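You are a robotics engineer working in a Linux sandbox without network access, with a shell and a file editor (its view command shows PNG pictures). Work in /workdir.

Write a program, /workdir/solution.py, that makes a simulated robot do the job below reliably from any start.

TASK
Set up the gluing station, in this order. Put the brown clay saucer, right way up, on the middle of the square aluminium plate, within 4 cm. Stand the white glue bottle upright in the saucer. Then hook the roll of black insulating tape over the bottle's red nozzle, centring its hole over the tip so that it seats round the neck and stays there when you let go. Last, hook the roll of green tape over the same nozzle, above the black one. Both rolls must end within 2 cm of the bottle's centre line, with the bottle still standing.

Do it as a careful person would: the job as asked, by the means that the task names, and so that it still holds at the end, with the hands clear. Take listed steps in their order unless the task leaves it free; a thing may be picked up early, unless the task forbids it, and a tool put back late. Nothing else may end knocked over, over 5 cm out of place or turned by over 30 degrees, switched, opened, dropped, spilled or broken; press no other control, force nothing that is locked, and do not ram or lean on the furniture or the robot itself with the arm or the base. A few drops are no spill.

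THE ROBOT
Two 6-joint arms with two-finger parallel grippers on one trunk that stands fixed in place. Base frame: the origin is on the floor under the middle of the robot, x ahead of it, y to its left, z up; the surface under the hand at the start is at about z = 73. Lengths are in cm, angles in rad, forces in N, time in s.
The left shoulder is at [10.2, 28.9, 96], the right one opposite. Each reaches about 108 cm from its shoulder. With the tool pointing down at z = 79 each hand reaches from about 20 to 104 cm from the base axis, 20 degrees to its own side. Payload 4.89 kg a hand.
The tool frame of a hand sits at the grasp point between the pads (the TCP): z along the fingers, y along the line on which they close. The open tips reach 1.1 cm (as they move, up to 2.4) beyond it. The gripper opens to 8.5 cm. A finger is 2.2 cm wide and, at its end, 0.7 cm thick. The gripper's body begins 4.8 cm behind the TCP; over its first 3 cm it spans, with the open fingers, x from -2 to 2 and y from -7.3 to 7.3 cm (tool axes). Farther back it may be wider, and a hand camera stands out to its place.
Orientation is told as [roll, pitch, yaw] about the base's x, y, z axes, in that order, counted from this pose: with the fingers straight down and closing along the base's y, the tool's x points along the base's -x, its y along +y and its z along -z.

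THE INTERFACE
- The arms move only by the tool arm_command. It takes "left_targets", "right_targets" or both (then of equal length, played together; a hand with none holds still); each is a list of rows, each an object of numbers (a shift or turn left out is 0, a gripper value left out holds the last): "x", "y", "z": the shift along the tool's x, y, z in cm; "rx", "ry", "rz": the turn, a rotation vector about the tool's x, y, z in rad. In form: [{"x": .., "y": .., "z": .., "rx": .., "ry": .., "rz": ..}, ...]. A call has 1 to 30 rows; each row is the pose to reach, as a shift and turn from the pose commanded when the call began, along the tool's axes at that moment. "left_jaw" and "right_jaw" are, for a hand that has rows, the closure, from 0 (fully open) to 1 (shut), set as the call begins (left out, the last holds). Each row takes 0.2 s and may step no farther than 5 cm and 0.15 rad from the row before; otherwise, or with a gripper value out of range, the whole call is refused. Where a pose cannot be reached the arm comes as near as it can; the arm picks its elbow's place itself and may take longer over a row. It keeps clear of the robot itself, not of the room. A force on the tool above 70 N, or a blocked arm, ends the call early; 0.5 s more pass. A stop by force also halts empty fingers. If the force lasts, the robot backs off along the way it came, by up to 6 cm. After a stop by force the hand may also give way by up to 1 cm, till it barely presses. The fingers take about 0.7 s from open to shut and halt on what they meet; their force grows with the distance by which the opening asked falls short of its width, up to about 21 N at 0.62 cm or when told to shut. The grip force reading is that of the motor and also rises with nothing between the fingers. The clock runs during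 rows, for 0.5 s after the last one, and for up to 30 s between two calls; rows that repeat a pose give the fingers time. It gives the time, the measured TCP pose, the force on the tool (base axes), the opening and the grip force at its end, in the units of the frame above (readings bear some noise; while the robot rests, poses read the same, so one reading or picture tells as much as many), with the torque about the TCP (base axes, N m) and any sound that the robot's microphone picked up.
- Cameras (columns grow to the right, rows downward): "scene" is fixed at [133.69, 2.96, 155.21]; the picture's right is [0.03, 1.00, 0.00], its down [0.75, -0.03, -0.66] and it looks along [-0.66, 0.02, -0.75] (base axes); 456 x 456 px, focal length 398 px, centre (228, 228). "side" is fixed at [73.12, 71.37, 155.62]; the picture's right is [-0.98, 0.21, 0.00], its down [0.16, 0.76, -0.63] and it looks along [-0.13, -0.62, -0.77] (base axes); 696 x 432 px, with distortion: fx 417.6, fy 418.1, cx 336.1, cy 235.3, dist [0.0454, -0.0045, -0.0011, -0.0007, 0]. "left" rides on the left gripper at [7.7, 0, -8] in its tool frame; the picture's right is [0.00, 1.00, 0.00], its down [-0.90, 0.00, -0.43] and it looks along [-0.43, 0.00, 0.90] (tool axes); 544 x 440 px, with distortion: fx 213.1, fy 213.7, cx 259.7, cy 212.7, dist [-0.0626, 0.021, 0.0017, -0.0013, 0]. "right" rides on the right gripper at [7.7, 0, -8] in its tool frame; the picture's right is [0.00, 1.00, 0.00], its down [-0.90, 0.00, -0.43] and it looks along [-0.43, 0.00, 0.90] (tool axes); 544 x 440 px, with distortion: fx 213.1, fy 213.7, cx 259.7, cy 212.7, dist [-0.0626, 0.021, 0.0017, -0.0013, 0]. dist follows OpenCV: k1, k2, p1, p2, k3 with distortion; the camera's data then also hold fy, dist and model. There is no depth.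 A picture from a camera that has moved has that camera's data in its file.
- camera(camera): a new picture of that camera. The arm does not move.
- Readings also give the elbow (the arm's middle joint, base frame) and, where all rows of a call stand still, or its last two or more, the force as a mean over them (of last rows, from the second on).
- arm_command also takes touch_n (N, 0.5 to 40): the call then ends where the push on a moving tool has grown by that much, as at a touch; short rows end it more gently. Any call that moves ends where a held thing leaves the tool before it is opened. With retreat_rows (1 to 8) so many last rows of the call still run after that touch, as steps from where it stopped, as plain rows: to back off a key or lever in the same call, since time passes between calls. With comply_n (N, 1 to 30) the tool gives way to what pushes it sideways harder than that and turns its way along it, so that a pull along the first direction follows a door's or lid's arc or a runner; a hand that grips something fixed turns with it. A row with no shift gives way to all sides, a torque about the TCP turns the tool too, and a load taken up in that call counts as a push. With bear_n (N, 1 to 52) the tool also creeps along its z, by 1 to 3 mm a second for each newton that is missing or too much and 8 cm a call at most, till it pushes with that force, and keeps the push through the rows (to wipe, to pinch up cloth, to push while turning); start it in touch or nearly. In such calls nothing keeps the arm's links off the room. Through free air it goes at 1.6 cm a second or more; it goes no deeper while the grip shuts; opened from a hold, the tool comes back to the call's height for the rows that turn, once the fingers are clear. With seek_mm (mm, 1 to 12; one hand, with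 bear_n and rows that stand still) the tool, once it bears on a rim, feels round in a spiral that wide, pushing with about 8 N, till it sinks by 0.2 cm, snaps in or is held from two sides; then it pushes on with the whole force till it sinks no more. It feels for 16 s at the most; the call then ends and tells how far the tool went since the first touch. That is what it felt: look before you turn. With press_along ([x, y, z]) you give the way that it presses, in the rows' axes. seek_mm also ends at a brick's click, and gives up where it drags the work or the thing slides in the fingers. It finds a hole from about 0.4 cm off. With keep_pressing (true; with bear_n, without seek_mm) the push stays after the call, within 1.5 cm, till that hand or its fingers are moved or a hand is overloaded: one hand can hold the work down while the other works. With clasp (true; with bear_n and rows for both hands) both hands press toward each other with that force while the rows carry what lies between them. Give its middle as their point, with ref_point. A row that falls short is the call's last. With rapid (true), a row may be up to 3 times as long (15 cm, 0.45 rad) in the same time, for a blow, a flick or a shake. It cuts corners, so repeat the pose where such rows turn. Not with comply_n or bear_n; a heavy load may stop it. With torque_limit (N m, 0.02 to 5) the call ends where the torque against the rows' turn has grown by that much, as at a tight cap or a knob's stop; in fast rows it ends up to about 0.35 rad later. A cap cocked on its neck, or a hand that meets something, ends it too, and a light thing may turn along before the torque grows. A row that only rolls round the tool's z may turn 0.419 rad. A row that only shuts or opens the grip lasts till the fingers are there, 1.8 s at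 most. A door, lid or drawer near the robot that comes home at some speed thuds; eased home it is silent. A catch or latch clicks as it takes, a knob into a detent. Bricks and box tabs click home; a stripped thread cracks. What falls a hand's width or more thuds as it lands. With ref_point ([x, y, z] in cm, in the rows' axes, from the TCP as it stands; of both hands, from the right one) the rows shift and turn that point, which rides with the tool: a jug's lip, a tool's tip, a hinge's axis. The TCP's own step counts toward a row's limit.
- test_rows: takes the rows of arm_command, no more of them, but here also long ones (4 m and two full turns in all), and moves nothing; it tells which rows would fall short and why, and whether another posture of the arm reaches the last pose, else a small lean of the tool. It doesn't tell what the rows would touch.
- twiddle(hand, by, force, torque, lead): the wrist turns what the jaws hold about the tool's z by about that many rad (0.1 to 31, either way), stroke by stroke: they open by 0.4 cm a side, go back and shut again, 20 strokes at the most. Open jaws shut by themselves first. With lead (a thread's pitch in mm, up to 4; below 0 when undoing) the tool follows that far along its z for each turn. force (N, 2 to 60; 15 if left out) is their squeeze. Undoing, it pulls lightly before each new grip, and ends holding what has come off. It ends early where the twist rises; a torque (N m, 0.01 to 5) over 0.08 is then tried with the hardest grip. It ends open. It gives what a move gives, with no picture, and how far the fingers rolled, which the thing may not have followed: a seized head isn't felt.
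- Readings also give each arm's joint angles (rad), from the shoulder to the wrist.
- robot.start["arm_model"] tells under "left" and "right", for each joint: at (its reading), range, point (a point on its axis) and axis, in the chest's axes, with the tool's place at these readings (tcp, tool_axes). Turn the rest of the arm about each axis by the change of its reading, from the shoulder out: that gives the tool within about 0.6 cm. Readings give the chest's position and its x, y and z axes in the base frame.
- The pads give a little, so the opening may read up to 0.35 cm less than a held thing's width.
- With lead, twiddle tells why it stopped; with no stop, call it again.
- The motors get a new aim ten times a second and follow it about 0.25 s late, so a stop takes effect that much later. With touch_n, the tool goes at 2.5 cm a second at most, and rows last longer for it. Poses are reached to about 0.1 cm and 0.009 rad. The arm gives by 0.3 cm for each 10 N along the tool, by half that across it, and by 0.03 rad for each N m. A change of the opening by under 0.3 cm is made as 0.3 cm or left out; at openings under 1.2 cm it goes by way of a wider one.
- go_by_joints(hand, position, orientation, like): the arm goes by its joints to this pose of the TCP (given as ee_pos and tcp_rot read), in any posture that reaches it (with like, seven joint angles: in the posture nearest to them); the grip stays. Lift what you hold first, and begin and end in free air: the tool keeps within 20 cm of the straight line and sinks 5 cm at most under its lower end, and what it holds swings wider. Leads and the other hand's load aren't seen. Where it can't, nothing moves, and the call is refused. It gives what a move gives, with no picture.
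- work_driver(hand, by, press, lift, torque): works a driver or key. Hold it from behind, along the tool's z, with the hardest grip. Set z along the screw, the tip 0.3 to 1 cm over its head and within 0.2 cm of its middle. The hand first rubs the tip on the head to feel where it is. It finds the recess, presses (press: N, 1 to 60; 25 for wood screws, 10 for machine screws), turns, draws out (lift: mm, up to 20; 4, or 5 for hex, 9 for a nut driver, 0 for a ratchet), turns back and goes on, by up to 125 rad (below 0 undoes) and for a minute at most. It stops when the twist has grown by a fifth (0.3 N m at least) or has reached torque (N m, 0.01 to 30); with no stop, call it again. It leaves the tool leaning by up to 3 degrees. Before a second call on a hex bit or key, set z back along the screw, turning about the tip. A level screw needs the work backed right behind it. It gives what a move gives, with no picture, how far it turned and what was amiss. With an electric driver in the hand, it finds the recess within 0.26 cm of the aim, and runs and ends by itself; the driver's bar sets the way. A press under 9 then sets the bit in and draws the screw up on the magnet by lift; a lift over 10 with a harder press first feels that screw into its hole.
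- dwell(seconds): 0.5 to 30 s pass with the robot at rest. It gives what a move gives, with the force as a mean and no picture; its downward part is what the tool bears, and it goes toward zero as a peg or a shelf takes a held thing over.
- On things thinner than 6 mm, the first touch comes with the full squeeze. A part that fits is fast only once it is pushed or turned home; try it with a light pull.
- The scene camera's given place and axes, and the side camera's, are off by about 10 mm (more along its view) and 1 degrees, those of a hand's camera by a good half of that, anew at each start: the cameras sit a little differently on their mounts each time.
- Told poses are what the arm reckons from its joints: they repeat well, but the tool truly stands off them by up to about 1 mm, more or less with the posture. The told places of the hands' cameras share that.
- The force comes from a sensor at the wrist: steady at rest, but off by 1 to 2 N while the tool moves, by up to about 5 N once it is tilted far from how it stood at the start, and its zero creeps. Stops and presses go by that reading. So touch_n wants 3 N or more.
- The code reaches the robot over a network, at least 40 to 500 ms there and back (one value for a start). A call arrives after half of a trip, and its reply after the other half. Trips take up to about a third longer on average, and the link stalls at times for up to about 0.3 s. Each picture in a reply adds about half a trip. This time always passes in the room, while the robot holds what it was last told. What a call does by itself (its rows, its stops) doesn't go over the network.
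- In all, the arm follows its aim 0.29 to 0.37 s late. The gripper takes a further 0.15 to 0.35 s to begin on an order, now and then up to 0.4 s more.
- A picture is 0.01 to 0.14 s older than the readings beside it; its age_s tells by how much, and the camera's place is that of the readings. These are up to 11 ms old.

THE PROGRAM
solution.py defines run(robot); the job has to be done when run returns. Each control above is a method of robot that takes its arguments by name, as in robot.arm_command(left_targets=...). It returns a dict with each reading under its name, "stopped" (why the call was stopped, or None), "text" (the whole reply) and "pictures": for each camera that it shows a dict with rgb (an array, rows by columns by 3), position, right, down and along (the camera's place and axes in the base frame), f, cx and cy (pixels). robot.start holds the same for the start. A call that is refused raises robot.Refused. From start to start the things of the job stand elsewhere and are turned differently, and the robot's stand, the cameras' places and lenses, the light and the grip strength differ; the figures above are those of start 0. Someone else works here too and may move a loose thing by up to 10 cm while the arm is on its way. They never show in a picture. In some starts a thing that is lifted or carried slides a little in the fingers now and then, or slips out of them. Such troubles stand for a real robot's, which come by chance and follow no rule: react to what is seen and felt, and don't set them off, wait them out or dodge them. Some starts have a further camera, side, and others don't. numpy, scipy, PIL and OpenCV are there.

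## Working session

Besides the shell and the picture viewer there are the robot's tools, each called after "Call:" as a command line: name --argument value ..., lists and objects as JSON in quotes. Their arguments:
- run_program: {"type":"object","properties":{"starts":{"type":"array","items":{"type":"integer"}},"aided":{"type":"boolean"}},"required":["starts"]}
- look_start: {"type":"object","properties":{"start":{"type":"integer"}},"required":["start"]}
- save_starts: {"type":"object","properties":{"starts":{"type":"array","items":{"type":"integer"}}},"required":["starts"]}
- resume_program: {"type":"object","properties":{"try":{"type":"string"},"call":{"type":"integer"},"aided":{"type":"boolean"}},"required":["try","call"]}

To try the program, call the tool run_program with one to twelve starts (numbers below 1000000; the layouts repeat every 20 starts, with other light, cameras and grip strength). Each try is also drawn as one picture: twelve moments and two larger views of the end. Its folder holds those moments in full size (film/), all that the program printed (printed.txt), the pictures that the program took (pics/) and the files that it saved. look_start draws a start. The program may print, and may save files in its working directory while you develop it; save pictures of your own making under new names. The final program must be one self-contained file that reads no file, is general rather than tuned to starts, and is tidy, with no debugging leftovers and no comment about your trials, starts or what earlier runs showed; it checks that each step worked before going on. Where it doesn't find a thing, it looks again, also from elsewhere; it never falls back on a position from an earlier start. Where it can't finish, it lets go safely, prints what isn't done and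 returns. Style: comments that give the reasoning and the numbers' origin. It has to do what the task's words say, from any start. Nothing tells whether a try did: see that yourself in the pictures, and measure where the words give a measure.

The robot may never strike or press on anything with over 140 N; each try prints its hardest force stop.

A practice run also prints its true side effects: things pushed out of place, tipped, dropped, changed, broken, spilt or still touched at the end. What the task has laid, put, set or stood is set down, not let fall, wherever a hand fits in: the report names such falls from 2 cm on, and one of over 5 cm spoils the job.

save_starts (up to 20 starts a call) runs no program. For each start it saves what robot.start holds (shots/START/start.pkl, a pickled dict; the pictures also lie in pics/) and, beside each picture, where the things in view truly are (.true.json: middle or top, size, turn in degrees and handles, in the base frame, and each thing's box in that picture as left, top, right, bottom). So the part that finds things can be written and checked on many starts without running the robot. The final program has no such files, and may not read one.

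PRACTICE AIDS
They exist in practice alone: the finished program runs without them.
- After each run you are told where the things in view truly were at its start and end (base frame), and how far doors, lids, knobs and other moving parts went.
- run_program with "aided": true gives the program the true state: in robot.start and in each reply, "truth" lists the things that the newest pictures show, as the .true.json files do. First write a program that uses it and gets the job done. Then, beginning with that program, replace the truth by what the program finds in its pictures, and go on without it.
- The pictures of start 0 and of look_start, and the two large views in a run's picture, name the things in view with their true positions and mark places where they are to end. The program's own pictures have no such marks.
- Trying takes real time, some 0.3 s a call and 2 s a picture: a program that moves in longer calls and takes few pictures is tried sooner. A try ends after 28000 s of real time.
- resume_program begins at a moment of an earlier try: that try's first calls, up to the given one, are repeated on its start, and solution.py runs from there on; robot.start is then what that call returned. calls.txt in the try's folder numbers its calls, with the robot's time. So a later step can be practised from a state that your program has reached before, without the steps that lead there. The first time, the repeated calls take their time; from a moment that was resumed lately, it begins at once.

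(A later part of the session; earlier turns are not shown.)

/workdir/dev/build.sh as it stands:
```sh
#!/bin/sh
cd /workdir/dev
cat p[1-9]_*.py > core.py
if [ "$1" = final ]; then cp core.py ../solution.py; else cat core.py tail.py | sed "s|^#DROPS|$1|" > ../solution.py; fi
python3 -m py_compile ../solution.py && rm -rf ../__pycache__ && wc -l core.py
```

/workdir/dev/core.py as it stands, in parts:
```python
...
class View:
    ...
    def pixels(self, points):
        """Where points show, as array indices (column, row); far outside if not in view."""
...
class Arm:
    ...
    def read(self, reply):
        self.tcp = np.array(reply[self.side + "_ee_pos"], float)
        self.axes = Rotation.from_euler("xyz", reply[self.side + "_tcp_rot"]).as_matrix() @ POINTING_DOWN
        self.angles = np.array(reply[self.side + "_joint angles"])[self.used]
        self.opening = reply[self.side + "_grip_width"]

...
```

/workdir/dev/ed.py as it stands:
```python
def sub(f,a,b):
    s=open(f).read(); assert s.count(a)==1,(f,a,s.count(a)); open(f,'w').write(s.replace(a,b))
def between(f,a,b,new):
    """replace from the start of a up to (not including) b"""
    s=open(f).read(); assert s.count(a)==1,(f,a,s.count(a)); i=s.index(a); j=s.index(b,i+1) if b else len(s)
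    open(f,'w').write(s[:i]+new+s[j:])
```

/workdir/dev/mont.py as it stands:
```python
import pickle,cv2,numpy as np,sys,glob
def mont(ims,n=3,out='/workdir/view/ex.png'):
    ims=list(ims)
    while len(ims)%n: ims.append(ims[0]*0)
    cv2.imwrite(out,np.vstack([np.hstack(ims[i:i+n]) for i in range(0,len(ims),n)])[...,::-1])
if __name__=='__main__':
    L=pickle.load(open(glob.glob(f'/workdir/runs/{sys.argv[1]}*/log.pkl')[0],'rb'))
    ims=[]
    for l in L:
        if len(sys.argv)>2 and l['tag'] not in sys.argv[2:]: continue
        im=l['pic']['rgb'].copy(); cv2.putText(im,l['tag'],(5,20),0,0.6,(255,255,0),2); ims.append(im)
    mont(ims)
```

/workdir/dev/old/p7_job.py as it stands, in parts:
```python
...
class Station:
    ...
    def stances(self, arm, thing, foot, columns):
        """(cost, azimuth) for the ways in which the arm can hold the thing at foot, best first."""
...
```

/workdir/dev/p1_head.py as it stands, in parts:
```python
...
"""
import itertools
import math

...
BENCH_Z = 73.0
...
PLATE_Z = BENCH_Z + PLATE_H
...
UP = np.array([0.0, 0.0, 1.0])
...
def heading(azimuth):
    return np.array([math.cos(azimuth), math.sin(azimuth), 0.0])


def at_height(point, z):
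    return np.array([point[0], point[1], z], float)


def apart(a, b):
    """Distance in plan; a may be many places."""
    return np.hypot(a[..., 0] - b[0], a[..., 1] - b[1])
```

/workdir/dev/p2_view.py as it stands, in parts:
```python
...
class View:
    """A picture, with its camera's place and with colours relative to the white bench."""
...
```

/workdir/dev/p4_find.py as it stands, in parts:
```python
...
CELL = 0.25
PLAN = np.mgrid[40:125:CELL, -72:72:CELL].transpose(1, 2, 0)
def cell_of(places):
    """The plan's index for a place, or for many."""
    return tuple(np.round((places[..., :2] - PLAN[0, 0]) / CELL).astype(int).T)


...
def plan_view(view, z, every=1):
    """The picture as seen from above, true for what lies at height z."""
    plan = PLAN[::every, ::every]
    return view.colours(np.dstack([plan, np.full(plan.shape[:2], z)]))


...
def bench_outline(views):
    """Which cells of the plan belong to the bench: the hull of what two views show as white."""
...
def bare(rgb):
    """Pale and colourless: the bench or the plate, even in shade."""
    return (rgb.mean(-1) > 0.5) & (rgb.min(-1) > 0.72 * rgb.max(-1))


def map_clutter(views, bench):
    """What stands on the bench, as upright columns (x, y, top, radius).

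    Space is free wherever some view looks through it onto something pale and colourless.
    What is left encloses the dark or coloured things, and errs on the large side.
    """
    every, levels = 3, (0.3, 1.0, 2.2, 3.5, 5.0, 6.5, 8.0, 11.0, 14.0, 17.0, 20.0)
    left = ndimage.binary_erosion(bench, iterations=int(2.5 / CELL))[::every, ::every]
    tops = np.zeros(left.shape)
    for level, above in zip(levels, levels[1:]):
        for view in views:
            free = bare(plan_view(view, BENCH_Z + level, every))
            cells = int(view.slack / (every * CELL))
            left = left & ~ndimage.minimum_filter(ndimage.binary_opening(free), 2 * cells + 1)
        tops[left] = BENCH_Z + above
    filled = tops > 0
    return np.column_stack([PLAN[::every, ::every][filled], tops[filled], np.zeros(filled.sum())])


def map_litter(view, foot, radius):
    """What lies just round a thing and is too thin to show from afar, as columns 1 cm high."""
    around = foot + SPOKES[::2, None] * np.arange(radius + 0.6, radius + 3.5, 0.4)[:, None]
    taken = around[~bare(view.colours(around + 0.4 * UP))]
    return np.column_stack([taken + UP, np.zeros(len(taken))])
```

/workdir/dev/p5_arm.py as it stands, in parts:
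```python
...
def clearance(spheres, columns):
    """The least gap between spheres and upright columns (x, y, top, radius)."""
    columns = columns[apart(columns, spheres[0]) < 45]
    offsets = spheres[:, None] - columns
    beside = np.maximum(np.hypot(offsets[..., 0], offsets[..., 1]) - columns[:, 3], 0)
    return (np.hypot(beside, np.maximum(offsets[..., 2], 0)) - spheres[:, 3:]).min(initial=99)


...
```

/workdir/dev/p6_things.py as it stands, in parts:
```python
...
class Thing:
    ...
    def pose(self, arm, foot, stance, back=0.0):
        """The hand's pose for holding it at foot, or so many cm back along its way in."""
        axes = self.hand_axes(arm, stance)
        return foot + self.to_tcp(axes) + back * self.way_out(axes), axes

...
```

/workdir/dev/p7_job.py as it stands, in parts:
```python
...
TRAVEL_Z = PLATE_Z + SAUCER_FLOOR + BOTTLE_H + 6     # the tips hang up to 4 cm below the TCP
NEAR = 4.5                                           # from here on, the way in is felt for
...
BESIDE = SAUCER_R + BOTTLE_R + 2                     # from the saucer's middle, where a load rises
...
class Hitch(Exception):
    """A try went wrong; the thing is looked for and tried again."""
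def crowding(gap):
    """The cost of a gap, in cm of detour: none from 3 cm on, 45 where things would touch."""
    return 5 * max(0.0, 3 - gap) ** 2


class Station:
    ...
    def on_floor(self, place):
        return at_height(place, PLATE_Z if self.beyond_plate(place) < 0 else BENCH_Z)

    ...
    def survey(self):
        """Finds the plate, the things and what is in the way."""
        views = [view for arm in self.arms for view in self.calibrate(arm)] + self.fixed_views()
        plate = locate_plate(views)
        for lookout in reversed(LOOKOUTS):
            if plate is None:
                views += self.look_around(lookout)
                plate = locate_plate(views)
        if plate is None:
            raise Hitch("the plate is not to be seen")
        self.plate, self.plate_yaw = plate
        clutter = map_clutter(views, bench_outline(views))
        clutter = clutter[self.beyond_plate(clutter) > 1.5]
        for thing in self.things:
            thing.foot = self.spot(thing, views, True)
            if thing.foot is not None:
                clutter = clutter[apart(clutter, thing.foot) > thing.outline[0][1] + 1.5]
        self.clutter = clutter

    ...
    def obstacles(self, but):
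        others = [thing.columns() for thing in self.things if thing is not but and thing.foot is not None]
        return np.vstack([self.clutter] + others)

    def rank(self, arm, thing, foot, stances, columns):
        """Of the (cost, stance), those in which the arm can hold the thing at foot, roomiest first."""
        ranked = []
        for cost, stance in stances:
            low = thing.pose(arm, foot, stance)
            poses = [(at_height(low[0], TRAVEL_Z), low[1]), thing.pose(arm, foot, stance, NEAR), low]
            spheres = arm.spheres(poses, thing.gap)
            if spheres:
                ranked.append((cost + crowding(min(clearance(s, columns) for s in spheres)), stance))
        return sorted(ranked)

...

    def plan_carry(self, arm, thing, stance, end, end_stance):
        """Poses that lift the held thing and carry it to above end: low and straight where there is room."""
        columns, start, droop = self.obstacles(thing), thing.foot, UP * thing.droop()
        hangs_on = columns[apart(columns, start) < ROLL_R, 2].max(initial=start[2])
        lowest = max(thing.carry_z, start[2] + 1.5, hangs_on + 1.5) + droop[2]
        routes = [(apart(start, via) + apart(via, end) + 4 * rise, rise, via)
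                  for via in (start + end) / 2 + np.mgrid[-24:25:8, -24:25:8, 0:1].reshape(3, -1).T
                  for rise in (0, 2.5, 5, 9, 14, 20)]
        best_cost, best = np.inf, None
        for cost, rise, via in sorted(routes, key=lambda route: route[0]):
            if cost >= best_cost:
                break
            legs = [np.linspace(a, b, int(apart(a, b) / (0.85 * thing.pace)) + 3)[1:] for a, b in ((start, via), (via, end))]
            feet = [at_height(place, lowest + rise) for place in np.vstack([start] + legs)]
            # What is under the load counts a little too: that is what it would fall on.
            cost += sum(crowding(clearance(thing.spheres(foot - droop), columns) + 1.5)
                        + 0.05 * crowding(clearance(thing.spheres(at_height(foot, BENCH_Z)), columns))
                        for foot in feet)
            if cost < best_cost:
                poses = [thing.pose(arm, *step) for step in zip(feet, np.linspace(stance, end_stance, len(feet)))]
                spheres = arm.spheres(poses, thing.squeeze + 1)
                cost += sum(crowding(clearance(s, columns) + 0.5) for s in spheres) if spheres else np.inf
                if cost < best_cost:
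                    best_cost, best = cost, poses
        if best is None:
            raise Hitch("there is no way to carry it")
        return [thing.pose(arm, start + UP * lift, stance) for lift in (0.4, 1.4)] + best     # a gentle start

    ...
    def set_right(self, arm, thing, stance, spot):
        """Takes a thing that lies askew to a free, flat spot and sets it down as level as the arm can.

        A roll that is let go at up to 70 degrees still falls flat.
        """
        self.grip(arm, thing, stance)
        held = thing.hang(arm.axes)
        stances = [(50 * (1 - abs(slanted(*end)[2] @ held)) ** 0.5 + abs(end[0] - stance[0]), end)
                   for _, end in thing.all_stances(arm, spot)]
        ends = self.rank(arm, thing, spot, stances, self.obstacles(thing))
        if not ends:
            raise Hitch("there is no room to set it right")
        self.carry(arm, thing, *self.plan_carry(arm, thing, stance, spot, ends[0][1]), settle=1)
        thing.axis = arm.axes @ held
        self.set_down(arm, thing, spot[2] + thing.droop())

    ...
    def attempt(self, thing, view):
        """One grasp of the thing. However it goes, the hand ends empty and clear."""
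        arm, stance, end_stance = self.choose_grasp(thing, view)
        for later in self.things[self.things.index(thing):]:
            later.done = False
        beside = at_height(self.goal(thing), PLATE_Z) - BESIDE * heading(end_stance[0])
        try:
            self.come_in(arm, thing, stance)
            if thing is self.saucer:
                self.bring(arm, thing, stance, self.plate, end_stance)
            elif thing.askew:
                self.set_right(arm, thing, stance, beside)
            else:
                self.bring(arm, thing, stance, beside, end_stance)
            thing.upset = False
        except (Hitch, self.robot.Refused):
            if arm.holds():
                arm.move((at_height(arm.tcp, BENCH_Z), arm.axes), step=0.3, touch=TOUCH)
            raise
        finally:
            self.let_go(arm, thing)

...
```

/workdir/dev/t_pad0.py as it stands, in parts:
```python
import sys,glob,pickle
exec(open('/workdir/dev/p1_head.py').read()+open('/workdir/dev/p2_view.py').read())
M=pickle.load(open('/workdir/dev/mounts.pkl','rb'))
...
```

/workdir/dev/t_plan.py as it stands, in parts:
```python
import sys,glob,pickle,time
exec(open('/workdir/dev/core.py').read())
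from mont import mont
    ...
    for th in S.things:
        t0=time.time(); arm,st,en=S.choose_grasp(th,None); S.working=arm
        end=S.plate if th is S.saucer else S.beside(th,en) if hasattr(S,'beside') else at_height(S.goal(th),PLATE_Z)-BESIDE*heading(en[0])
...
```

View /workdir/view/ex.png

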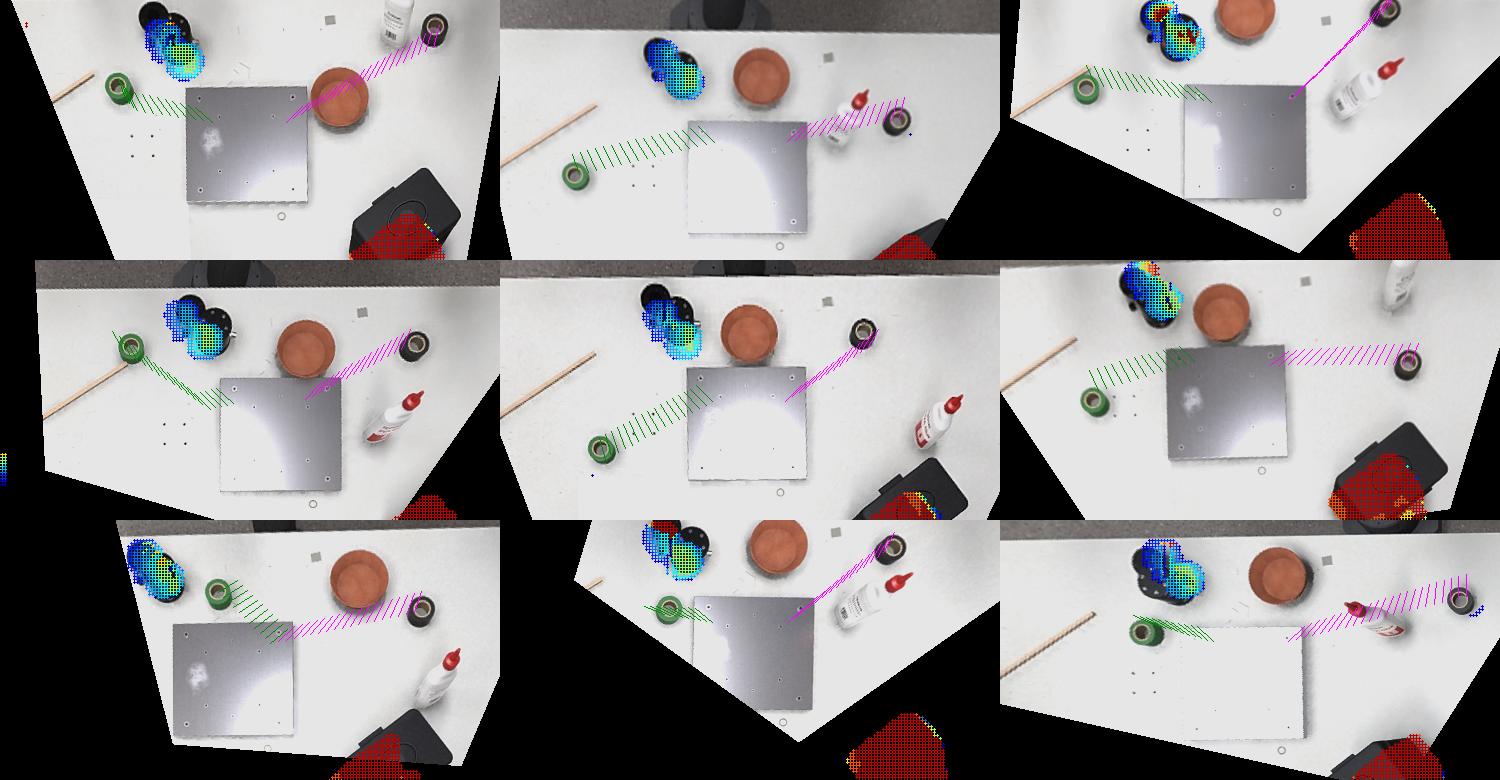

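```bash
cd /workdir/dev; cat > /tmp/e2.py <<'EOF'
import sys; sys.path.insert(0,'/workdir/dev')
from ed import *
P7='/workdir/dev/p7_job.py'; P4='/workdir/dev/p4_find.py'
between(P4,"def map_clutter(views, bench):","def map_litter(",'''def carve(columns, view):
    """Cuts upright columns (x, y, top, radius) down to where the view sees bare bench through them."""
    columns, cells = columns.copy(), tuple(index // 3 for index in cell_of(columns))
    for z in BENCH_Z + np.array([0.3, 1.0, 2.2, 3.5, 5.0, 6.5, 8.0, 11.0, 14.0, 17.0]):
        free = ndimage.binary_opening(bare(plan_view(view, z, 3)))
        free = ndimage.minimum_filter(free, 2 * int(view.slack / (3 * CELL)) + 1)[cells]
        columns[free, 2] = np.minimum(columns[free, 2], z)
    return columns[columns[:, 2] > BENCH_Z + 0.5]


def map_clutter(views):
    """Columns that enclose the dark or coloured things on the bench, erring on the large side."""
    bench = ndimage.binary_erosion(bench_outline(views), iterations=int(2.5 / CELL))
    places = PLAN[::3, ::3][bench[::3, ::3]]
    columns = np.column_stack([places, np.tile([BENCH_Z + 20, 0], (len(places), 1))])
    return functools.reduce(carve, views, columns)


''')
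sub('/workdir/dev/p1_head.py',"import itertools\n","import functools\nimport itertools\n")
sub(P7,"map_clutter(views, bench_outline(views))","map_clutter(views)")
between(P7,"    def rank(self","    def plan_carry(self",'''    def beside(self, thing, stance):
        """Where a load waits on the hand's side of its goal, clear of the saucer."""
        return at_height(self.goal(thing), PLATE_Z) - BESIDE * heading(stance[0])

    def rank(self, arm, thing, feet, stances, columns):
        """Of the (cost, stance), those in which the arm holds the thing at feet(stance), roomiest first."""
        ranked = []
        for cost, stance in stances:
            poses = [thing.pose(arm, foot, stance, back) for foot in feet(stance) for back in (NEAR, 0)]
            spheres = arm.spheres([(at_height(poses[1][0], TRAVEL_Z), poses[1][1])] + poses, thing.gap)
            if spheres:
                ranked.append((cost + crowding(min(clearance(s, columns) for s in spheres)), stance))
        return sorted(ranked)

    def choose_grasp(self, thing, view):
        """The arm, and its stances here and at the goal, with most room and least stretch."""
        self.clutter = carve(self.clutter, view)
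        columns, goal, options = self.obstacles(thing), self.goal(thing), []
        litter = map_litter(view, self.on_floor(thing.foot), thing.outline[0][1])

        def arrival(stance):
            return [goal] if thing is self.saucer else [self.beside(thing, stance) + 2 * UP, goal]

        for arm in self.arms:
            ends = self.rank(arm, thing, arrival, thing.stances(arm, goal), columns)
            grasps = self.rank(arm, thing, lambda _: [thing.foot], thing.grasps(arm), np.vstack([columns, litter]))
            for cost, stance in grasps if ends else ():
                cost += ends[0][0] + apart(arm.points[0], thing.foot) / 3 + 5 * (arm is not self.working)
                cost += sum(15 for missed in thing.missed if abs(missed - stance[0]) < 0.3)
                options.append((cost, arm.side, stance, ends[0][1], arm))
        if not options:
            raise Hitch("it is out of reach")
        _, _, stance, end_stance, arm = min(options)
        return arm, stance, end_stance

''')
sub(P7,"        ends = self.rank(arm, thing, spot, stances, self.obstacles(thing))","        ends = self.rank(arm, thing, lambda _: [spot], stances, self.obstacles(thing))")
sub(P7,"        beside = at_height(self.goal(thing), PLATE_Z) - BESIDE * heading(end_stance[0])\n","        beside = self.beside(thing, end_stance)\n")
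sub('t_plan.py',"arm,st,en=S.choose_grasp(th,None)","arm,st,en=S.choose_grasp(th,min((View(l['pic'],D['mounts'][l['cam']]) for l in D['log'] if 'look_over' in l['who'] and l['cam'] in ('left','right')),key=lambda v:apart(v.tcp,th.foot)))")
EOF
python3 /tmp/e2.py && ./build.sh final && grep -m3 "pic" ../runs/008_start22/out.txt; grep "pic" ../runs/008_start22/out.txt | sed -n 8,14p;  python3 t_plan.py 008 009
```

```text
1359 core.py
#3 pic left survey 
#5 pic left survey 
#9 pic right survey 
#17 t37.7 l travel<pick n21 [53.11, 10.37, 86.01] w2.33 Fz0.8  
#18 pic left watch<_spy_watch 
#19 t39.6 l pick n5 [52.92, 10.37, 80.04] w2.33 Fz-0.3  cla(58.8, 1.6, 74.2)t0
#20 pic left watch<_spy_watch cla(59.8, 1.8, 74.2)t0
#22 pic left watch<_spy_watch 
#24 pic left watch<_spy_watch 
#27 pic left watch<_spy_watch Traceback (most recent call last):
  File "/workdir/dev/t_plan.py", line 25, in <module>
    t0=time.time(); arm,st,en=S.choose_grasp(th,min((View(l['pic'],D['mounts'][l['cam']]) for l in D['log'] if 'look_over' in l['who'] and l['cam'] in ('left','right')),key=lambda v:apart(v.tcp,th.foot))); S.working=arm
                                                ~~~^^^^^^^^^^^^^^^^^^^^^^^^^^^^^^^^^^^^^^^^^^^^^^^^^^^^^^^^^^^^^^^^^^^^^^^^^^^^^^^^^^^^^^^^^^^^^^^^^^^^^^^^^^^^^^^^^^^^^^^^^^^^^^^^^^^^^^^^^^^^^^^^^^^^^^^^
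ValueError: min() iterable argument is empty
```

```bash
cd /workdir/dev; sed -i "s/if 'look_over' in l\['who'\] and l\['cam'\] in ('left','right'))/if l['cam'] in ('left','right') and l['pic']['position'][2]>107)/" t_plan.py; python3 t_plan.py 008 009
```

```text
20 l z3 L41 c4.5/2.3 1s | r z3 L22 c2.4/2.3 0s
21 l z3 L29 c4.5/2.3 0s | r z3 L35 c2.2/2.3 1s
22 l z3 L35 c4.5/2.3 0s | r z3 L29 c2.5/2.3 1s
24 l z3 L27 c4.5/2.3 0s | r z3 L32 c1.5/2.3 1s
25 l z3 L24 c4.5/2.3 0s | r z3 L31 c2.4/2.3 1s
26 l z3 L35 c4.5/2.3 1s | r z3 L23 c1.1/2.3 1s
27 l z3 L37 c4.5/2.3 1s | l z3 L18 c3.6/2.3 0s
28 l z3 L30 c4.5/2.3 0s | r z5 L12 c3.3/3.2 1s
29 l z3 L46 c2.5/1.7 1s | r z5 L16 c2.7/3.2 1s
30 l z3 L37 c4.5/2.3 1s | r z3 L20 c2.1/2.3 1s
31 l z3 L26 c4.5/2.3 1s | r z3 L34 c3.1/2.3 1s
32 l z3 L46 c3.4/1.5 1s | r z3 L30 c1.8/2.3 1s
40 l z3 L41 c4.5/2.3 1s | r z3 L22 c2.7/2.3 1s
41 l z3 L29 c3.3/2.3 1s | r z3 L34 c1.8/2.3 1s
43 l z3 L32 c3.1/2.3 1s | r z3 L39 c3.0/2.3 1s
44 l z3 L27 c4.5/2.3 1s | r z3 L31 c2.3/2.3 1s
46 l z3 L36 c4.1/2.3 1s | r z3 L21 c3.9/2.3 1s
47 l z3 L37 c3.3/2.3 1s | l z3 L18 c3.7/2.3 1s
49 l z3 L46 c1.2/1.4 1s | r z5 L15 c3.0/3.2 1s
55 l z3 L42 c3.0/2.3 1s | r z5 L24 c2.1/3.2 1s
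```

```bash
cd /workdir/dev; cat > t_carve.py <<'EOF'
import sys,glob,pickle,time
exec(open('/workdir/dev/core.py').read())
from mont import mont
np.set_printoptions(precision=1,suppress=True,linewidth=200)
ims=[]
for n,d in enumerate(sorted(sum((glob.glob(f'/workdir/runs/{a}*') for a in sys.argv[1:]),[]))):
    D=pickle.load(open(d+'/log.pkl','rb')); T=D['start']['truth']
    if n==0: print([(t['name'],t.get('centre',t.get('top')),t.get('size')) for t in T])
    C=D['clutter']
    V=[View(l['pic'],D['mounts'][l['cam']]) for l in D['log'] if l['cam'] in ('left','right') and l['pic']['position'][2]>107 and 'survey' not in l['who']]
    for v in V: C=carve(C,v)
    s=[t for t in T if 'sensor' in t['name']]
    o=[]
    for t in s:
        c=np.array(t['centre']); near=apart(C,c)<min(t['size'][:2])/2*.8
        o.append(f"{t['name']} top {c[2]+t['size'][2]/2-73:.1f} map {np.percentile(C[near,2]-73,[0,25,50,100]) if near.any() else None} n{near.sum()}")
    print(d[-2:],len(V),o)
    v=min(V,key=lambda v:apart(v.tcp,np.array(s[0]['centre'])))
    im=(np.clip(v.rgb,0,1)*230).astype(np.uint8).copy(); im=cv2.resize(im,None,fx=2,fy=2)
    for c in C[apart(C,np.array(s[0]['centre']))<15]:
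        j,i=v.pixels(c[:3])*2; cv2.circle(im,(int(j),int(i)),1,tuple(int(x) for x in cv2.applyColorMap(np.uint8([[(c[2]-73)*12]]),cv2.COLORMAP_JET)[0,0,::-1]),-1)
    j,i=(v.pixels(np.array(s[0]['centre']))*2).astype(int); im=np.pad(im,((400,400),(400,400),(0,0))); ims.append(im[i+250:i+550,j+250:j+550])
mont(ims[:12],4)
EOF
python3 t_carve.py 008
```

```text
[('clay saucer', [78.8, 23.0, 74.2], [14.0, 13.6, 2.5]), ('aluminium base plate', [89.1, 0.4, 74.3], [24.0, 26.0]), ('glue bottle', [63.3, 36.1, 81.7], [6.6, 4.2, 17.5]), ('plant saucer', [78.8, 23.0, 73.5], [8.2, 8.2]), ('insulating tape', [62.2, 46.0, 73.9], [6.2, 6.2, 1.9]), ('insulating tape', [75.3, -30.5, 73.9], [6.2, 6.2, 1.9]), ('force sensor', [65.1, -15.4, 75.5], [8.4, 9.5, 5.0]), ('adapter flange', [59.1, -21.6, 74.0], [7.4, 7.4, 2.1]), ('thumb nut', [63.9, -22.6, 73.5], [1.8, 1.8, 1.1])]
20 11 ['force sensor top 5.0 map [ 8.  8. 11. 11.] n60']
21 12 ['force sensor top 5.0 map [ 6.5  8.   8.  11. ] n61']
22 14 ['force sensor top 5.0 map [ 6.5  8.   8.  11. ] n62']
24 12 ['force sensor top 5.0 map [ 8.  8.  8. 14.] n65']
25 13 ['force sensor top 5.0 map [ 6.5  8.   8.  11. ] n61']
26 19 ['force sensor top 5.0 map [ 1.  8.  8. 11.] n62']
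27 12 ['force sensor top 5.0 map [ 2.2  8.   8.  11. ] n60']
28 11 ['force sensor top 5.0 map [ 6.5  8.   8.  11. ] n62']
29 13 ['force sensor top 5.0 map [ 6.5  8.   8.  11. ] n60']
30 12 []Traceback (most recent call last):
  File "/workdir/dev/t_carve.py", line 18, in <module>
    v=min(V,key=lambda v:apart(v.tcp,np.array(s[0]['centre'])))
  File "/workdir/dev/t_carve.py", line 18, in <lambda>
    v=min(V,key=lambda v:apart(v.tcp,np.array(s[0]['centre'])))
                                              ~^^^
IndexError: list index out of range
```

View /workdir/view/ex.png

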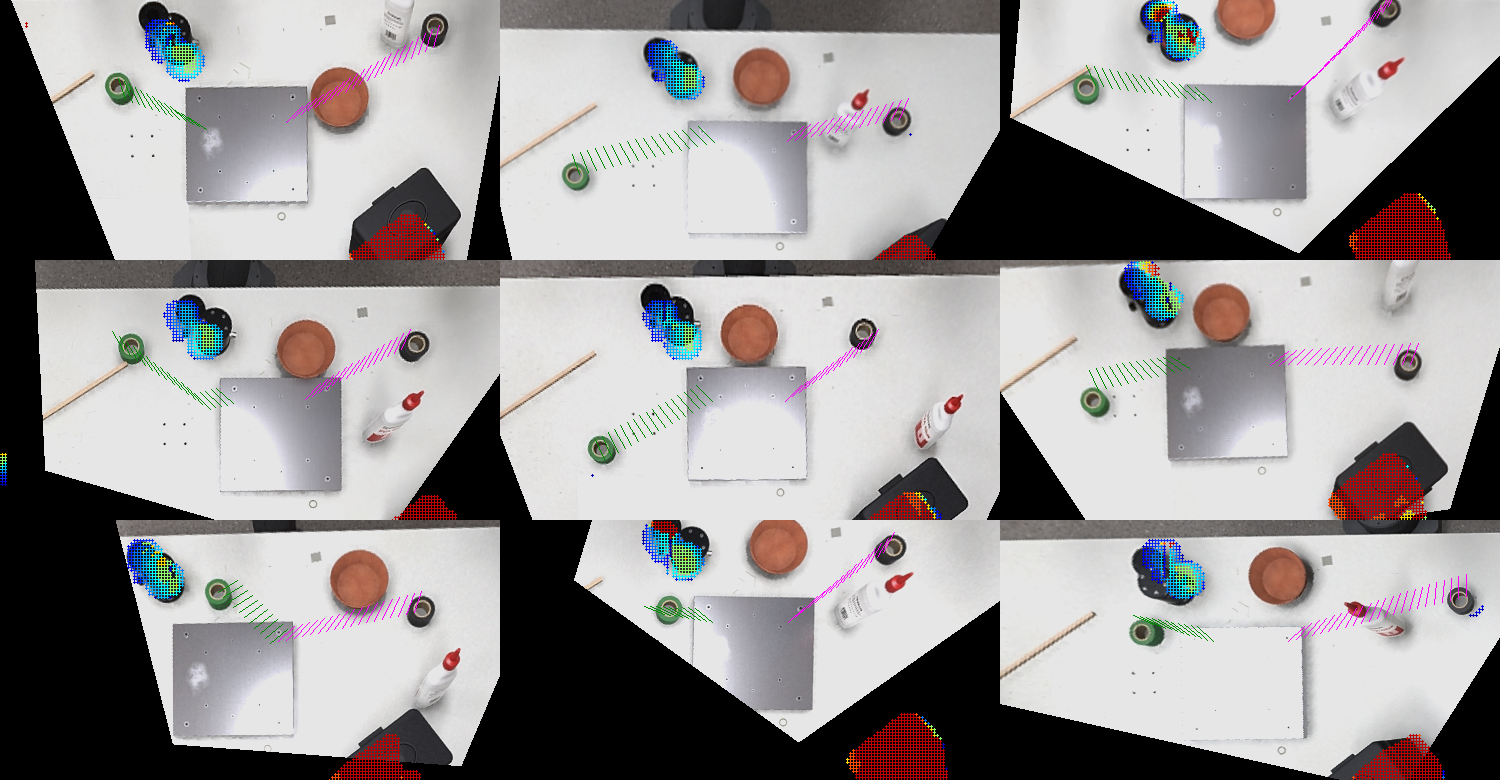

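```bash
cd /workdir/dev; ./build.sh "DROPS = {('sau','way'):[(0.25,0.55)], ('glu','way'):[(0.3,0.9,0.6)], ('bla','hook'):[(0.4,0.8)], ('gre','hook'):[(0.3,0.8)]}"
```

```text
1359 core.py
```

Call:
run_program --starts '[40,41,46,47,49,55]' --aided true

```text
start 40: the program ran to its end; ended at 510 s after 270 calls; force stops 0; side effects: black tape tipped; spare insulating tape tipped; spare insulating tape was dropped, not set down; black tape was dropped, not set down; picture: runs/013_start40/film.png
truly, at the start (base frame, cm): clay saucer middle [78.8, 23.0, 74.2], turned 7.0 degrees; aluminium base plate top [89.1, 0.4, 74.3], turned 0.0 degrees; glue bottle middle [63.3, 36.1, 81.7], turned -119.0 degrees; plant saucer top [78.8, 23.0, 73.5], turned 7.0 degrees; insulating tape middle [62.2, 46.0, 73.9], turned 106.0 degrees; insulating tape middle [75.3, -30.5, 73.9], turned 148.0 degrees; force sensor middle [65.1, -15.4, 75.5], turned 10.0 degrees; adapter flange middle [59.1, -21.6, 74.0], turned 0.0 degrees; thumb nut middle [63.9, -22.6, 73.5], turned 0.0 degrees
truly, at the end (base frame, cm): clay saucer middle [88.5, 0.4, 75.5], turned -39.0 degrees; aluminium base plate top [89.1, 0.4, 74.3], turned 0.0 degrees; glue bottle middle [88.6, 0.4, 83.5], turned -143.0 degrees; plant saucer top [88.5, 0.4, 74.8], turned -39.0 degrees; insulating tape middle [88.6, 0.5, 87.8], turned 84.0 degrees; insulating tape middle [88.5, 0.5, 89.7], turned 127.0 degrees; short wooden stick middle [72.5, -39.7, 73.3], turned to 0.0 degrees (shut 0.0, open 100.0); short wooden stick middle [75.8, -44.8, 73.3], turned to 0.0 degrees (shut 0.0, open 100.0); short wooden stick middle [79.0, -49.8, 73.3], turned -57.0 degrees; adapter flange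 middle [59.1, -21.6, 74.0], turned 0.0 degrees; thumb nut middle [63.9, -22.6, 73.5], turned 0.0 degrees; short wooden stick middle [82.3, -54.8, 73.3], turned to -0.0 degrees (shut 0.0, open 100.0); force sensor middle [65.1, -15.4, 75.5], turned 10.0 degrees; short wooden stick middle [85.5, -59.9, 73.3], turned to -0.0 degrees (shut 0.0, open 100.0); long wooden stick middle [93.5, -72.8, 98.2], turned to -0.0 degrees (shut 0.0, open 100.0); vice handle middle [85.1, -70.6, 78.0], turned to 708.4 degrees (shut 0.0, open 4368.0)
truly, parts that move: sensor case lid turns from 0 (shut) to 105 (open) degrees: -0 at the start, -0 to -0 on the way, -0 at the end; short wooden stick turns from 0 (shut) to 100 (open) degrees: 0 at the start, 0 to 0 on the way, 0 at the end; short wooden stick turns from 0 (shut) to 100 (open) degrees: 0 at the start, 0 to 0 on the way, 0 at the end; short wooden stick turns from 0 (shut) to 100 (open) degrees: -0 at the start, -0 to -0 on the way, -0 at the end; short wooden stick turns from 0 (shut) to 100 (open) degrees: -0 at the start, -0 to -0 on the way, -0 at the end; vice handle turns from 0 (shut) to 4368 (open) degrees: 708.4 at the start, 708.4 to 708.4 on the way, 708.4 at the end; long wooden stick turns from 0 (shut) to 100 (open) degrees: -0 at the start, -0 to -0 on the way, -0 at the end; vice jaw slides from 0 (shut) to 36 (open) mm: 5.9 at the start, 5.9 to 5.9 on the way, 5.9 at the end
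FORCED ('sau', 'way') 9 / 21 [72.55, 10.6, 80.18]
The saucer: it slipped out of the fingers.
The saucer: it slipped out of the fingers.
FORCED ('glu', 'way') 17 / 26 [64.32, 33.77, 90.87]
The glue bottle: it slipped out of the fingers.
The glue bottle: it slipped out of the fingers.
FORCED ('bla', 'hook') 7 / 13 [86.5, 2.71, 96.68]
The black roll: it slipped out of the fingers.
The green roll: it slipped out of the fingers.
FORCED ('gre', 'hook') 9 / 12 [88.26, 0.04, 96.54]
The green roll: it slipped out of the fingers.
The gluing station is set up.

start 41: the program ran to its end; ended at 481 s after 192 calls; force stops 0; side effects: glue bottle tipped; glue bottle was dropped, not set down; picture: runs/013_start41/film.png
truly, at the start (base frame, cm): clay saucer middle [70.0, 3.6, 74.2], turned -40.0 degrees; aluminium base plate top [94.1, 0.4, 74.3], turned 0.0 degrees; glue bottle middle [83.7, 22.0, 81.7], turned -121.0 degrees; plant saucer top [70.0, 3.6, 73.5], turned -40.0 degrees; insulating tape middle [80.1, 37.6, 73.9], turned 14.0 degrees; insulating tape middle [94.1, -42.0, 73.9], turned 174.0 degrees; adapter flange middle [64.1, -21.6, 74.0], turned 0.0 degrees; force sensor middle [70.1, -15.4, 75.5], turned 10.0 degrees; thumb nut middle [68.9, -22.6, 73.5], turned 0.0 degrees
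truly, at the end (base frame, cm): clay saucer middle [94.4, 0.4, 75.5], turned -72.0 degrees; aluminium base plate top [94.1, 0.4, 74.3], turned 0.0 degrees; glue bottle middle [84.9, 22.7, 75.1], turned -113.0 degrees; plant saucer top [94.4, 0.4, 74.8], turned -72.0 degrees; insulating tape middle [80.1, 37.6, 73.9], turned 14.0 degrees; insulating tape middle [94.1, -42.0, 73.9], turned 174.0 degrees; short wooden stick middle [77.5, -39.7, 73.3], turned to 0.0 degrees (shut 0.0, open 100.0); short wooden stick middle [80.8, -44.8, 73.3], turned to 0.0 degrees (shut 0.0, open 100.0); adapter flange middle [64.1, -21.6, 74.0], turned 0.0 degrees; short wooden stick middle [84.0, -49.8, 73.3], turned -57.0 degrees; thumb nut middle [68.9, -22.6, 73.5], turned 0.0 degrees; short wooden stick middle [87.3, -54.8, 73.3], turned to -0.0 degrees (shut 0.0, open 100.0); force sensor middle [70.1, -15.4, 75.5], turned 10.0 degrees
truly, parts that move: short wooden stick turns from 0 (shut) to 100 (open) degrees: 0 at the start, 0 to 0 on the way, 0 at the end; short wooden stick turns from 0 (shut) to 100 (open) degrees: 0 at the start, 0 to 0 on the way, 0 at the end; short wooden stick turns from 0 (shut) to 100 (open) degrees: -0 at the start, -0 to -0 on the way, -0 at the end; short wooden stick turns from 0 (shut) to 100 (open) degrees: -0 at the start, -0 to -0 on the way, -0 at the end; sensor case lid turns from 0 (shut) to 105 (open) degrees: -0 at the start, -0 to -0 on the way, -0 at the end
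FORCED ('sau', 'way') 9 / 18 [80.43, 3.79, 80.14]
The saucer: it slipped out of the fingers.
FORCED ('glu', 'way') 6 / 14 [83.71, 18.58, 90.91]
The glue bottle: it slipped out of the fingers.
The glue bottle: the grasp did not take.
The glue bottle: the grasp did not take.
The glue bottle: the grasp did not take.
The glue bottle: the grasp did not take.
The glue bottle: the grasp did not take.
The glue bottle: the grasp did not take.
The glue bottle: the grasp did not take.
Stopped, as the glue bottle defeats every try. Not in place: glue bottle, black roll, green roll

start 46: the program ran to its end; ended at 358 s after 154 calls; force stops 0; side effects: glue bottle tipped; glue bottle was dropped, not set down; picture: runs/013_start46/film.png
truly, at the start (base frame, cm): clay saucer middle [62.6, -5.0, 74.2], turned 3.0 degrees; aluminium base plate top [84.1, -4.6, 74.3], turned 0.0 degrees; glue bottle middle [59.5, 37.6, 81.7], turned -63.0 degrees; plant saucer top [62.6, -5.0, 73.5], turned 3.0 degrees; insulating tape middle [76.4, 40.4, 73.9], turned -122.0 degrees; insulating tape middle [83.0, -37.3, 73.9], turned 31.0 degrees; force sensor middle [60.1, -20.4, 75.5], turned 10.0 degrees; adapter flange middle [54.1, -26.6, 74.0], turned 0.0 degrees; thumb nut middle [58.9, -27.6, 73.5], turned 0.0 degrees
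truly, at the end (base frame, cm): clay saucer middle [84.2, -4.7, 75.5], turned -3.0 degrees; aluminium base plate top [84.1, -4.6, 74.3], turned 0.0 degrees; glue bottle middle [63.3, 34.0, 75.1], turned -88.0 degrees; plant saucer top [84.2, -4.7, 74.8], turned -3.0 degrees; insulating tape middle [76.4, 40.4, 73.9], turned -122.0 degrees; insulating tape middle [83.0, -37.3, 73.9], turned 31.0 degrees; short wooden stick middle [67.5, -44.7, 73.3], turned to 0.0 degrees (shut 0.0, open 100.0); short wooden stick middle [70.8, -49.8, 73.3], turned to 0.0 degrees (shut 0.0, open 100.0); short wooden stick middle [74.0, -54.8, 73.3], turned -57.0 degrees; thumb nut middle [58.9, -27.6, 73.5], turned 0.0 degrees; adapter flange middle [54.1, -26.6, 74.0], turned 0.0 degrees; short wooden stick middle [77.3, -59.8, 73.3], turned to -0.0 degrees (shut 0.0, open 100.0); force sensor middle [60.1, -20.4, 75.5], turned 10.0 degrees; short wooden stick middle [80.5, -64.9, 73.3], turned to -0.0 degrees (shut 0.0, open 100.0); long wooden stick middle [88.5, -77.8, 92.6], turned to -0.0 degrees (shut 0.0, open 100.0)
truly, parts that move: sensor case lid turns from 0 (shut) to 105 (open) degrees: -0 at the start, -0 to -0 on the way, -0 at the end; short wooden stick turns from 0 (shut) to 100 (open) degrees: 0 at the start, 0 to 0 on the way, 0 at the end; short wooden stick turns from 0 (shut) to 100 (open) degrees: 0 at the start, 0 to 0 on the way, 0 at the end; short wooden stick turns from 0 (shut) to 100 (open) degrees: -0 at the start, -0 to -0 on the way, -0 at the end; short wooden stick turns from 0 (shut) to 100 (open) degrees: -0 at the start, -0 to -0 on the way, -0 at the end; long wooden stick turns from 0 (shut) to 100 (open) degrees: -0 at the start, -0 to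 -0 on the way, -0 at the end
FORCED ('sau', 'way') 9 / 18 [71.81, -0.74, 80.21]
The saucer: it slipped out of the fingers.
FORCED ('glu', 'way') 10 / 28 [63.7, 28.48, 90.85]
The glue bottle: it slipped out of the fingers.
The glue bottle: the grasp did not take.
The glue bottle: the grasp did not take.
The glue bottle: the grasp did not take.
The glue bottle: the grasp did not take.
The glue bottle: the hand does not get there.
The glue bottle: the hand does not get there.
The glue bottle: the hand does not get there.
The glue bottle: the hand does not get there.
Stopped, as the glue bottle defeats every try. Not in place: glue bottle, black roll, green roll

start 47: the program ran to its end; ended at 419 s after 186 calls; force stops 0; side effects: glue bottle tipped; glue bottle was dropped, not set down; picture: runs/013_start47/film.png
truly, at the start (base frame, cm): clay saucer middle [66.2, 26.2, 74.2], turned 7.0 degrees; aluminium base plate top [89.1, -4.6, 74.3], turned 0.0 degrees; glue bottle middle [94.0, 42.7, 81.7], turned -65.0 degrees; plant saucer top [66.2, 26.2, 73.5], turned 7.0 degrees; insulating tape middle [73.5, 41.2, 73.9], turned -44.0 degrees; insulating tape middle [68.2, -8.0, 73.9], turned -37.0 degrees; force sensor middle [65.1, -20.4, 75.5], turned 10.0 degrees
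truly, at the end (base frame, cm): clay saucer middle [88.8, -4.9, 75.5], turned -9.0 degrees; aluminium base plate top [89.1, -4.6, 74.3], turned 0.0 degrees; glue bottle middle [92.2, 42.4, 75.1], turned -94.0 degrees; plant saucer top [88.8, -4.9, 74.8], turned -9.0 degrees; insulating tape middle [73.5, 41.2, 73.9], turned -44.0 degrees; insulating tape middle [68.2, -8.0, 73.9], turned -37.0 degrees; short wooden stick middle [72.5, -44.7, 73.3], turned to 0.0 degrees (shut 0.0, open 100.0); short wooden stick middle [75.8, -49.8, 73.3], turned to 0.0 degrees (shut 0.0, open 100.0); adapter flange middle [59.1, -26.6, 74.0], turned 0.0 degrees; thumb nut middle [63.9, -27.6, 73.5], turned 0.0 degrees; short wooden stick middle [79.0, -54.8, 73.3], turned -57.0 degrees; force sensor middle [65.1, -20.4, 75.5], turned 10.0 degrees; short wooden stick middle [82.3, -59.8, 73.3], turned to -0.0 degrees (shut 0.0, open 100.0)
truly, parts that move: sensor case lid turns from 0 (shut) to 105 (open) degrees: -0 at the start, -0 to -0 on the way, -0 at the end; short wooden stick turns from 0 (shut) to 100 (open) degrees: 0 at the start, 0 to 0 on the way, 0 at the end; short wooden stick turns from 0 (shut) to 100 (open) degrees: 0 at the start, 0 to 0 on the way, 0 at the end; short wooden stick turns from 0 (shut) to 100 (open) degrees: 0 at the start, 0 to 0 on the way, 0 at the end; short wooden stick turns from 0 (shut) to 100 (open) degrees: -0 at the start, -0 to -0 on the way, -0 at the end; short wooden stick turns from 0 (shut) to 100 (open) degrees: -0 at the start, -0 to -0 on the way, -0 at the end; vice handle turns from 0 (shut) to 4368 (open) degrees: 708.4 at the start, 708.4 to 708.4 on the way, 708.4 at the end; vice jaw slides from 0 (shut) to 36 (open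) mm: 5.9 at the start, 5.9 to 5.9 on the way, 5.9 at the end
FORCED ('sau', 'way') 14 / 26 [74.94, 8.37, 80.09]
The saucer: it slipped out of the fingers.
FORCED ('glu', 'way') 9 / 30 [90.19, 34.4, 90.85]
The glue bottle: it slipped out of the fingers.
The glue bottle: the grasp did not take.
The glue bottle: the grasp did not take.
The glue bottle: the grasp did not take.
The glue bottle: the grasp did not take.
The glue bottle: the grasp did not take.
The glue bottle: the grasp did not take.
The glue bottle: the grasp did not take.
Stopped, as the glue bottle defeats every try. Not in place: glue bottle, black roll, green roll

start 49: the program ran to its end; ended at 555 s after 246 calls; force stops 0; side effects: glue bottle tipped; glue bottle was dropped, not set down; picture: runs/013_start49/film.png
truly, at the start (base frame, cm): clay saucer middle [63.2, 10.3, 74.2], turned -42.0 degrees; aluminium base plate top [89.1, 0.4, 74.3], turned 0.0 degrees; glue bottle middle [75.9, 37.3, 81.7], turned 98.0 degrees; plant saucer top [63.2, 10.3, 73.5], turned -42.0 degrees; insulating tape middle [69.6, 54.5, 73.9], turned 143.0 degrees; insulating tape middle [76.3, -23.2, 73.9], turned -75.0 degrees; force sensor middle [65.1, -15.4, 75.5], turned 10.0 degrees; adapter flange middle [59.1, -21.6, 74.0], turned 0.0 degrees
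truly, at the end (base frame, cm): clay saucer middle [89.0, 0.5, 75.5], turned -42.0 degrees; aluminium base plate top [89.1, 0.4, 74.3], turned 0.0 degrees; glue bottle middle [78.3, 9.3, 77.5], turned -79.0 degrees; plant saucer top [89.0, 0.5, 74.8], turned -42.0 degrees; insulating tape middle [69.6, 54.5, 73.9], turned 143.0 degrees; insulating tape middle [76.3, -23.2, 73.9], turned -75.0 degrees; short wooden stick middle [72.5, -39.7, 73.3], turned to 0.0 degrees (shut 0.0, open 100.0); short wooden stick middle [75.8, -44.8, 73.3], turned to 0.0 degrees (shut 0.0, open 100.0); short wooden stick middle [79.0, -49.8, 73.3], turned -57.0 degrees; adapter flange middle [59.1, -21.6, 74.0], turned 0.0 degrees; thumb nut middle [63.9, -22.6, 73.5], turned 0.0 degrees; short wooden stick middle [82.3, -54.8, 73.3], turned to -0.0 degrees (shut 0.0, open 100.0); force sensor middle [65.1, -15.4, 75.5], turned 10.0 degrees; long wooden stick middle [93.5, -72.8, 98.2], turned to -0.0 degrees (shut 0.0, open 100.0); short wooden stick middle [85.5, -59.9, 73.3], turned to -0.0 degrees (shut 0.0, open 100.0); long wooden stick middle [93.5, -72.8, 92.6], turned to -0.0 degrees (shut 0.0, open 100.0)
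truly, parts that move: sensor case lid turns from 0 (shut) to 105 (open) degrees: -0 at the start, -0 to -0 on the way, -0 at the end; short wooden stick turns from 0 (shut) to 100 (open) degrees: 0 at the start, 0 to 0 on the way, 0 at the end; short wooden stick turns from 0 (shut) to 100 (open) degrees: 0 at the start, 0 to 0 on the way, 0 at the end; short wooden stick turns from 0 (shut) to 100 (open) degrees: -0 at the start, -0 to -0 on the way, -0 at the end; short wooden stick turns from 0 (shut) to 100 (open) degrees: -0 at the start, -0 to -0 on the way, -0 at the end; vice handle turns from 0 (shut) to 4368 (open) degrees: 708.4 at the start, 708.4 to 708.4 on the way, 708.4 at the end; long wooden stick turns from 0 (shut) to 100 (open) degrees: -0 at the start, -0 to -0 on the way, -0 at the end; long wooden stick turns from 0 (shut) to 100 (open) degrees: -0 at the start, -0 to -0 on the way, -0 at the end
The saucer: it is not where it was.
FORCED ('sau', 'way') 7 / 22 [70.17, 16.28, 80.09]
The saucer: it slipped out of the fingers.
FORCED ('glu', 'way') 16 / 24 [78.15, 19.99, 90.9]
The glue bottle: it slipped out of the fingers.
Stopped, as the glue bottle defeats every try. Not in place: glue bottle, black roll, green roll

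start 55: the program ran to its end; ended at 309 s after 146 calls; force stops 0; side effects: glue bottle tipped; glue bottle was dropped, not set down; picture: runs/013_start55/film.png
truly, at the start (base frame, cm): clay saucer middle [69.5, 15.1, 74.2], turned 91.0 degrees; aluminium base plate top [94.1, 0.4, 74.3], turned 0.0 degrees; glue bottle middle [67.1, 27.9, 81.7], turned -68.0 degrees; plant saucer top [69.5, 15.1, 73.5], turned 91.0 degrees; insulating tape middle [66.0, 46.6, 73.9], turned 69.0 degrees; insulating tape middle [76.9, -29.6, 73.9], turned -113.0 degrees; force sensor middle [70.1, -15.4, 75.5], turned 10.0 degrees; adapter flange middle [64.1, -21.6, 74.0], turned 0.0 degrees; thumb nut middle [68.9, -22.6, 73.5], turned 0.0 degrees
truly, at the end (base frame, cm): clay saucer middle [94.1, 0.3, 75.5], turned 76.0 degrees; aluminium base plate top [94.1, 0.4, 74.3], turned 0.0 degrees; glue bottle middle [58.5, 22.5, 75.1], turned -132.0 degrees; plant saucer top [94.1, 0.3, 74.8], turned 76.0 degrees; insulating tape middle [66.0, 46.6, 73.9], turned 69.0 degrees; insulating tape middle [76.9, -29.6, 73.9], turned -113.0 degrees; short wooden stick middle [77.5, -39.7, 73.3], turned to 0.0 degrees (shut 0.0, open 100.0); short wooden stick middle [80.8, -44.8, 73.3], turned to 0.0 degrees (shut 0.0, open 100.0); adapter flange middle [64.1, -21.6, 74.0], turned 0.0 degrees; short wooden stick middle [84.0, -49.8, 73.3], turned -57.0 degrees; thumb nut middle [68.9, -22.6, 73.5], turned 0.0 degrees; short wooden stick middle [87.3, -54.8, 73.3], turned to -0.0 degrees (shut 0.0, open 100.0); force sensor middle [70.1, -15.4, 75.5], turned 10.0 degrees
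truly, parts that move: short wooden stick turns from 0 (shut) to 100 (open) degrees: 0 at the start, 0 to 0 on the way, 0 at the end; short wooden stick turns from 0 (shut) to 100 (open) degrees: 0 at the start, 0 to 0 on the way, 0 at the end; short wooden stick turns from 0 (shut) to 100 (open) degrees: -0 at the start, -0 to -0 on the way, -0 at the end; short wooden stick turns from 0 (shut) to 100 (open) degrees: -0 at the start, -0 to -0 on the way, -0 at the end; sensor case lid turns from 0 (shut) to 105 (open) degrees: -0 at the start, -0 to -0 on the way, -0 at the end; short wooden stick turns from 0 (shut) to 100 (open) degrees: 0 at the start, 0 to 0 on the way, 0 at the end
FORCED ('sau', 'way') 10 / 20 [79.11, 4.37, 80.14]
The saucer: it slipped out of the fingers.
FORCED ('glu', 'way') 14 / 22 [77.66, 16.85, 90.95]
The glue bottle: it slipped out of the fingers.
The glue bottle: it slipped out of the fingers.
The glue bottle: the hand does not get there.
The glue bottle: the hand does not get there.
The glue bottle: the hand does not get there.
The glue bottle: the hand does not get there.
The glue bottle: the hand does not get there.
The glue bottle: the hand does not get there.
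The glue bottle: the hand does not get there.
Stopped, as the glue bottle defeats every try. Not in place: glue bottle, black roll, green roll
```

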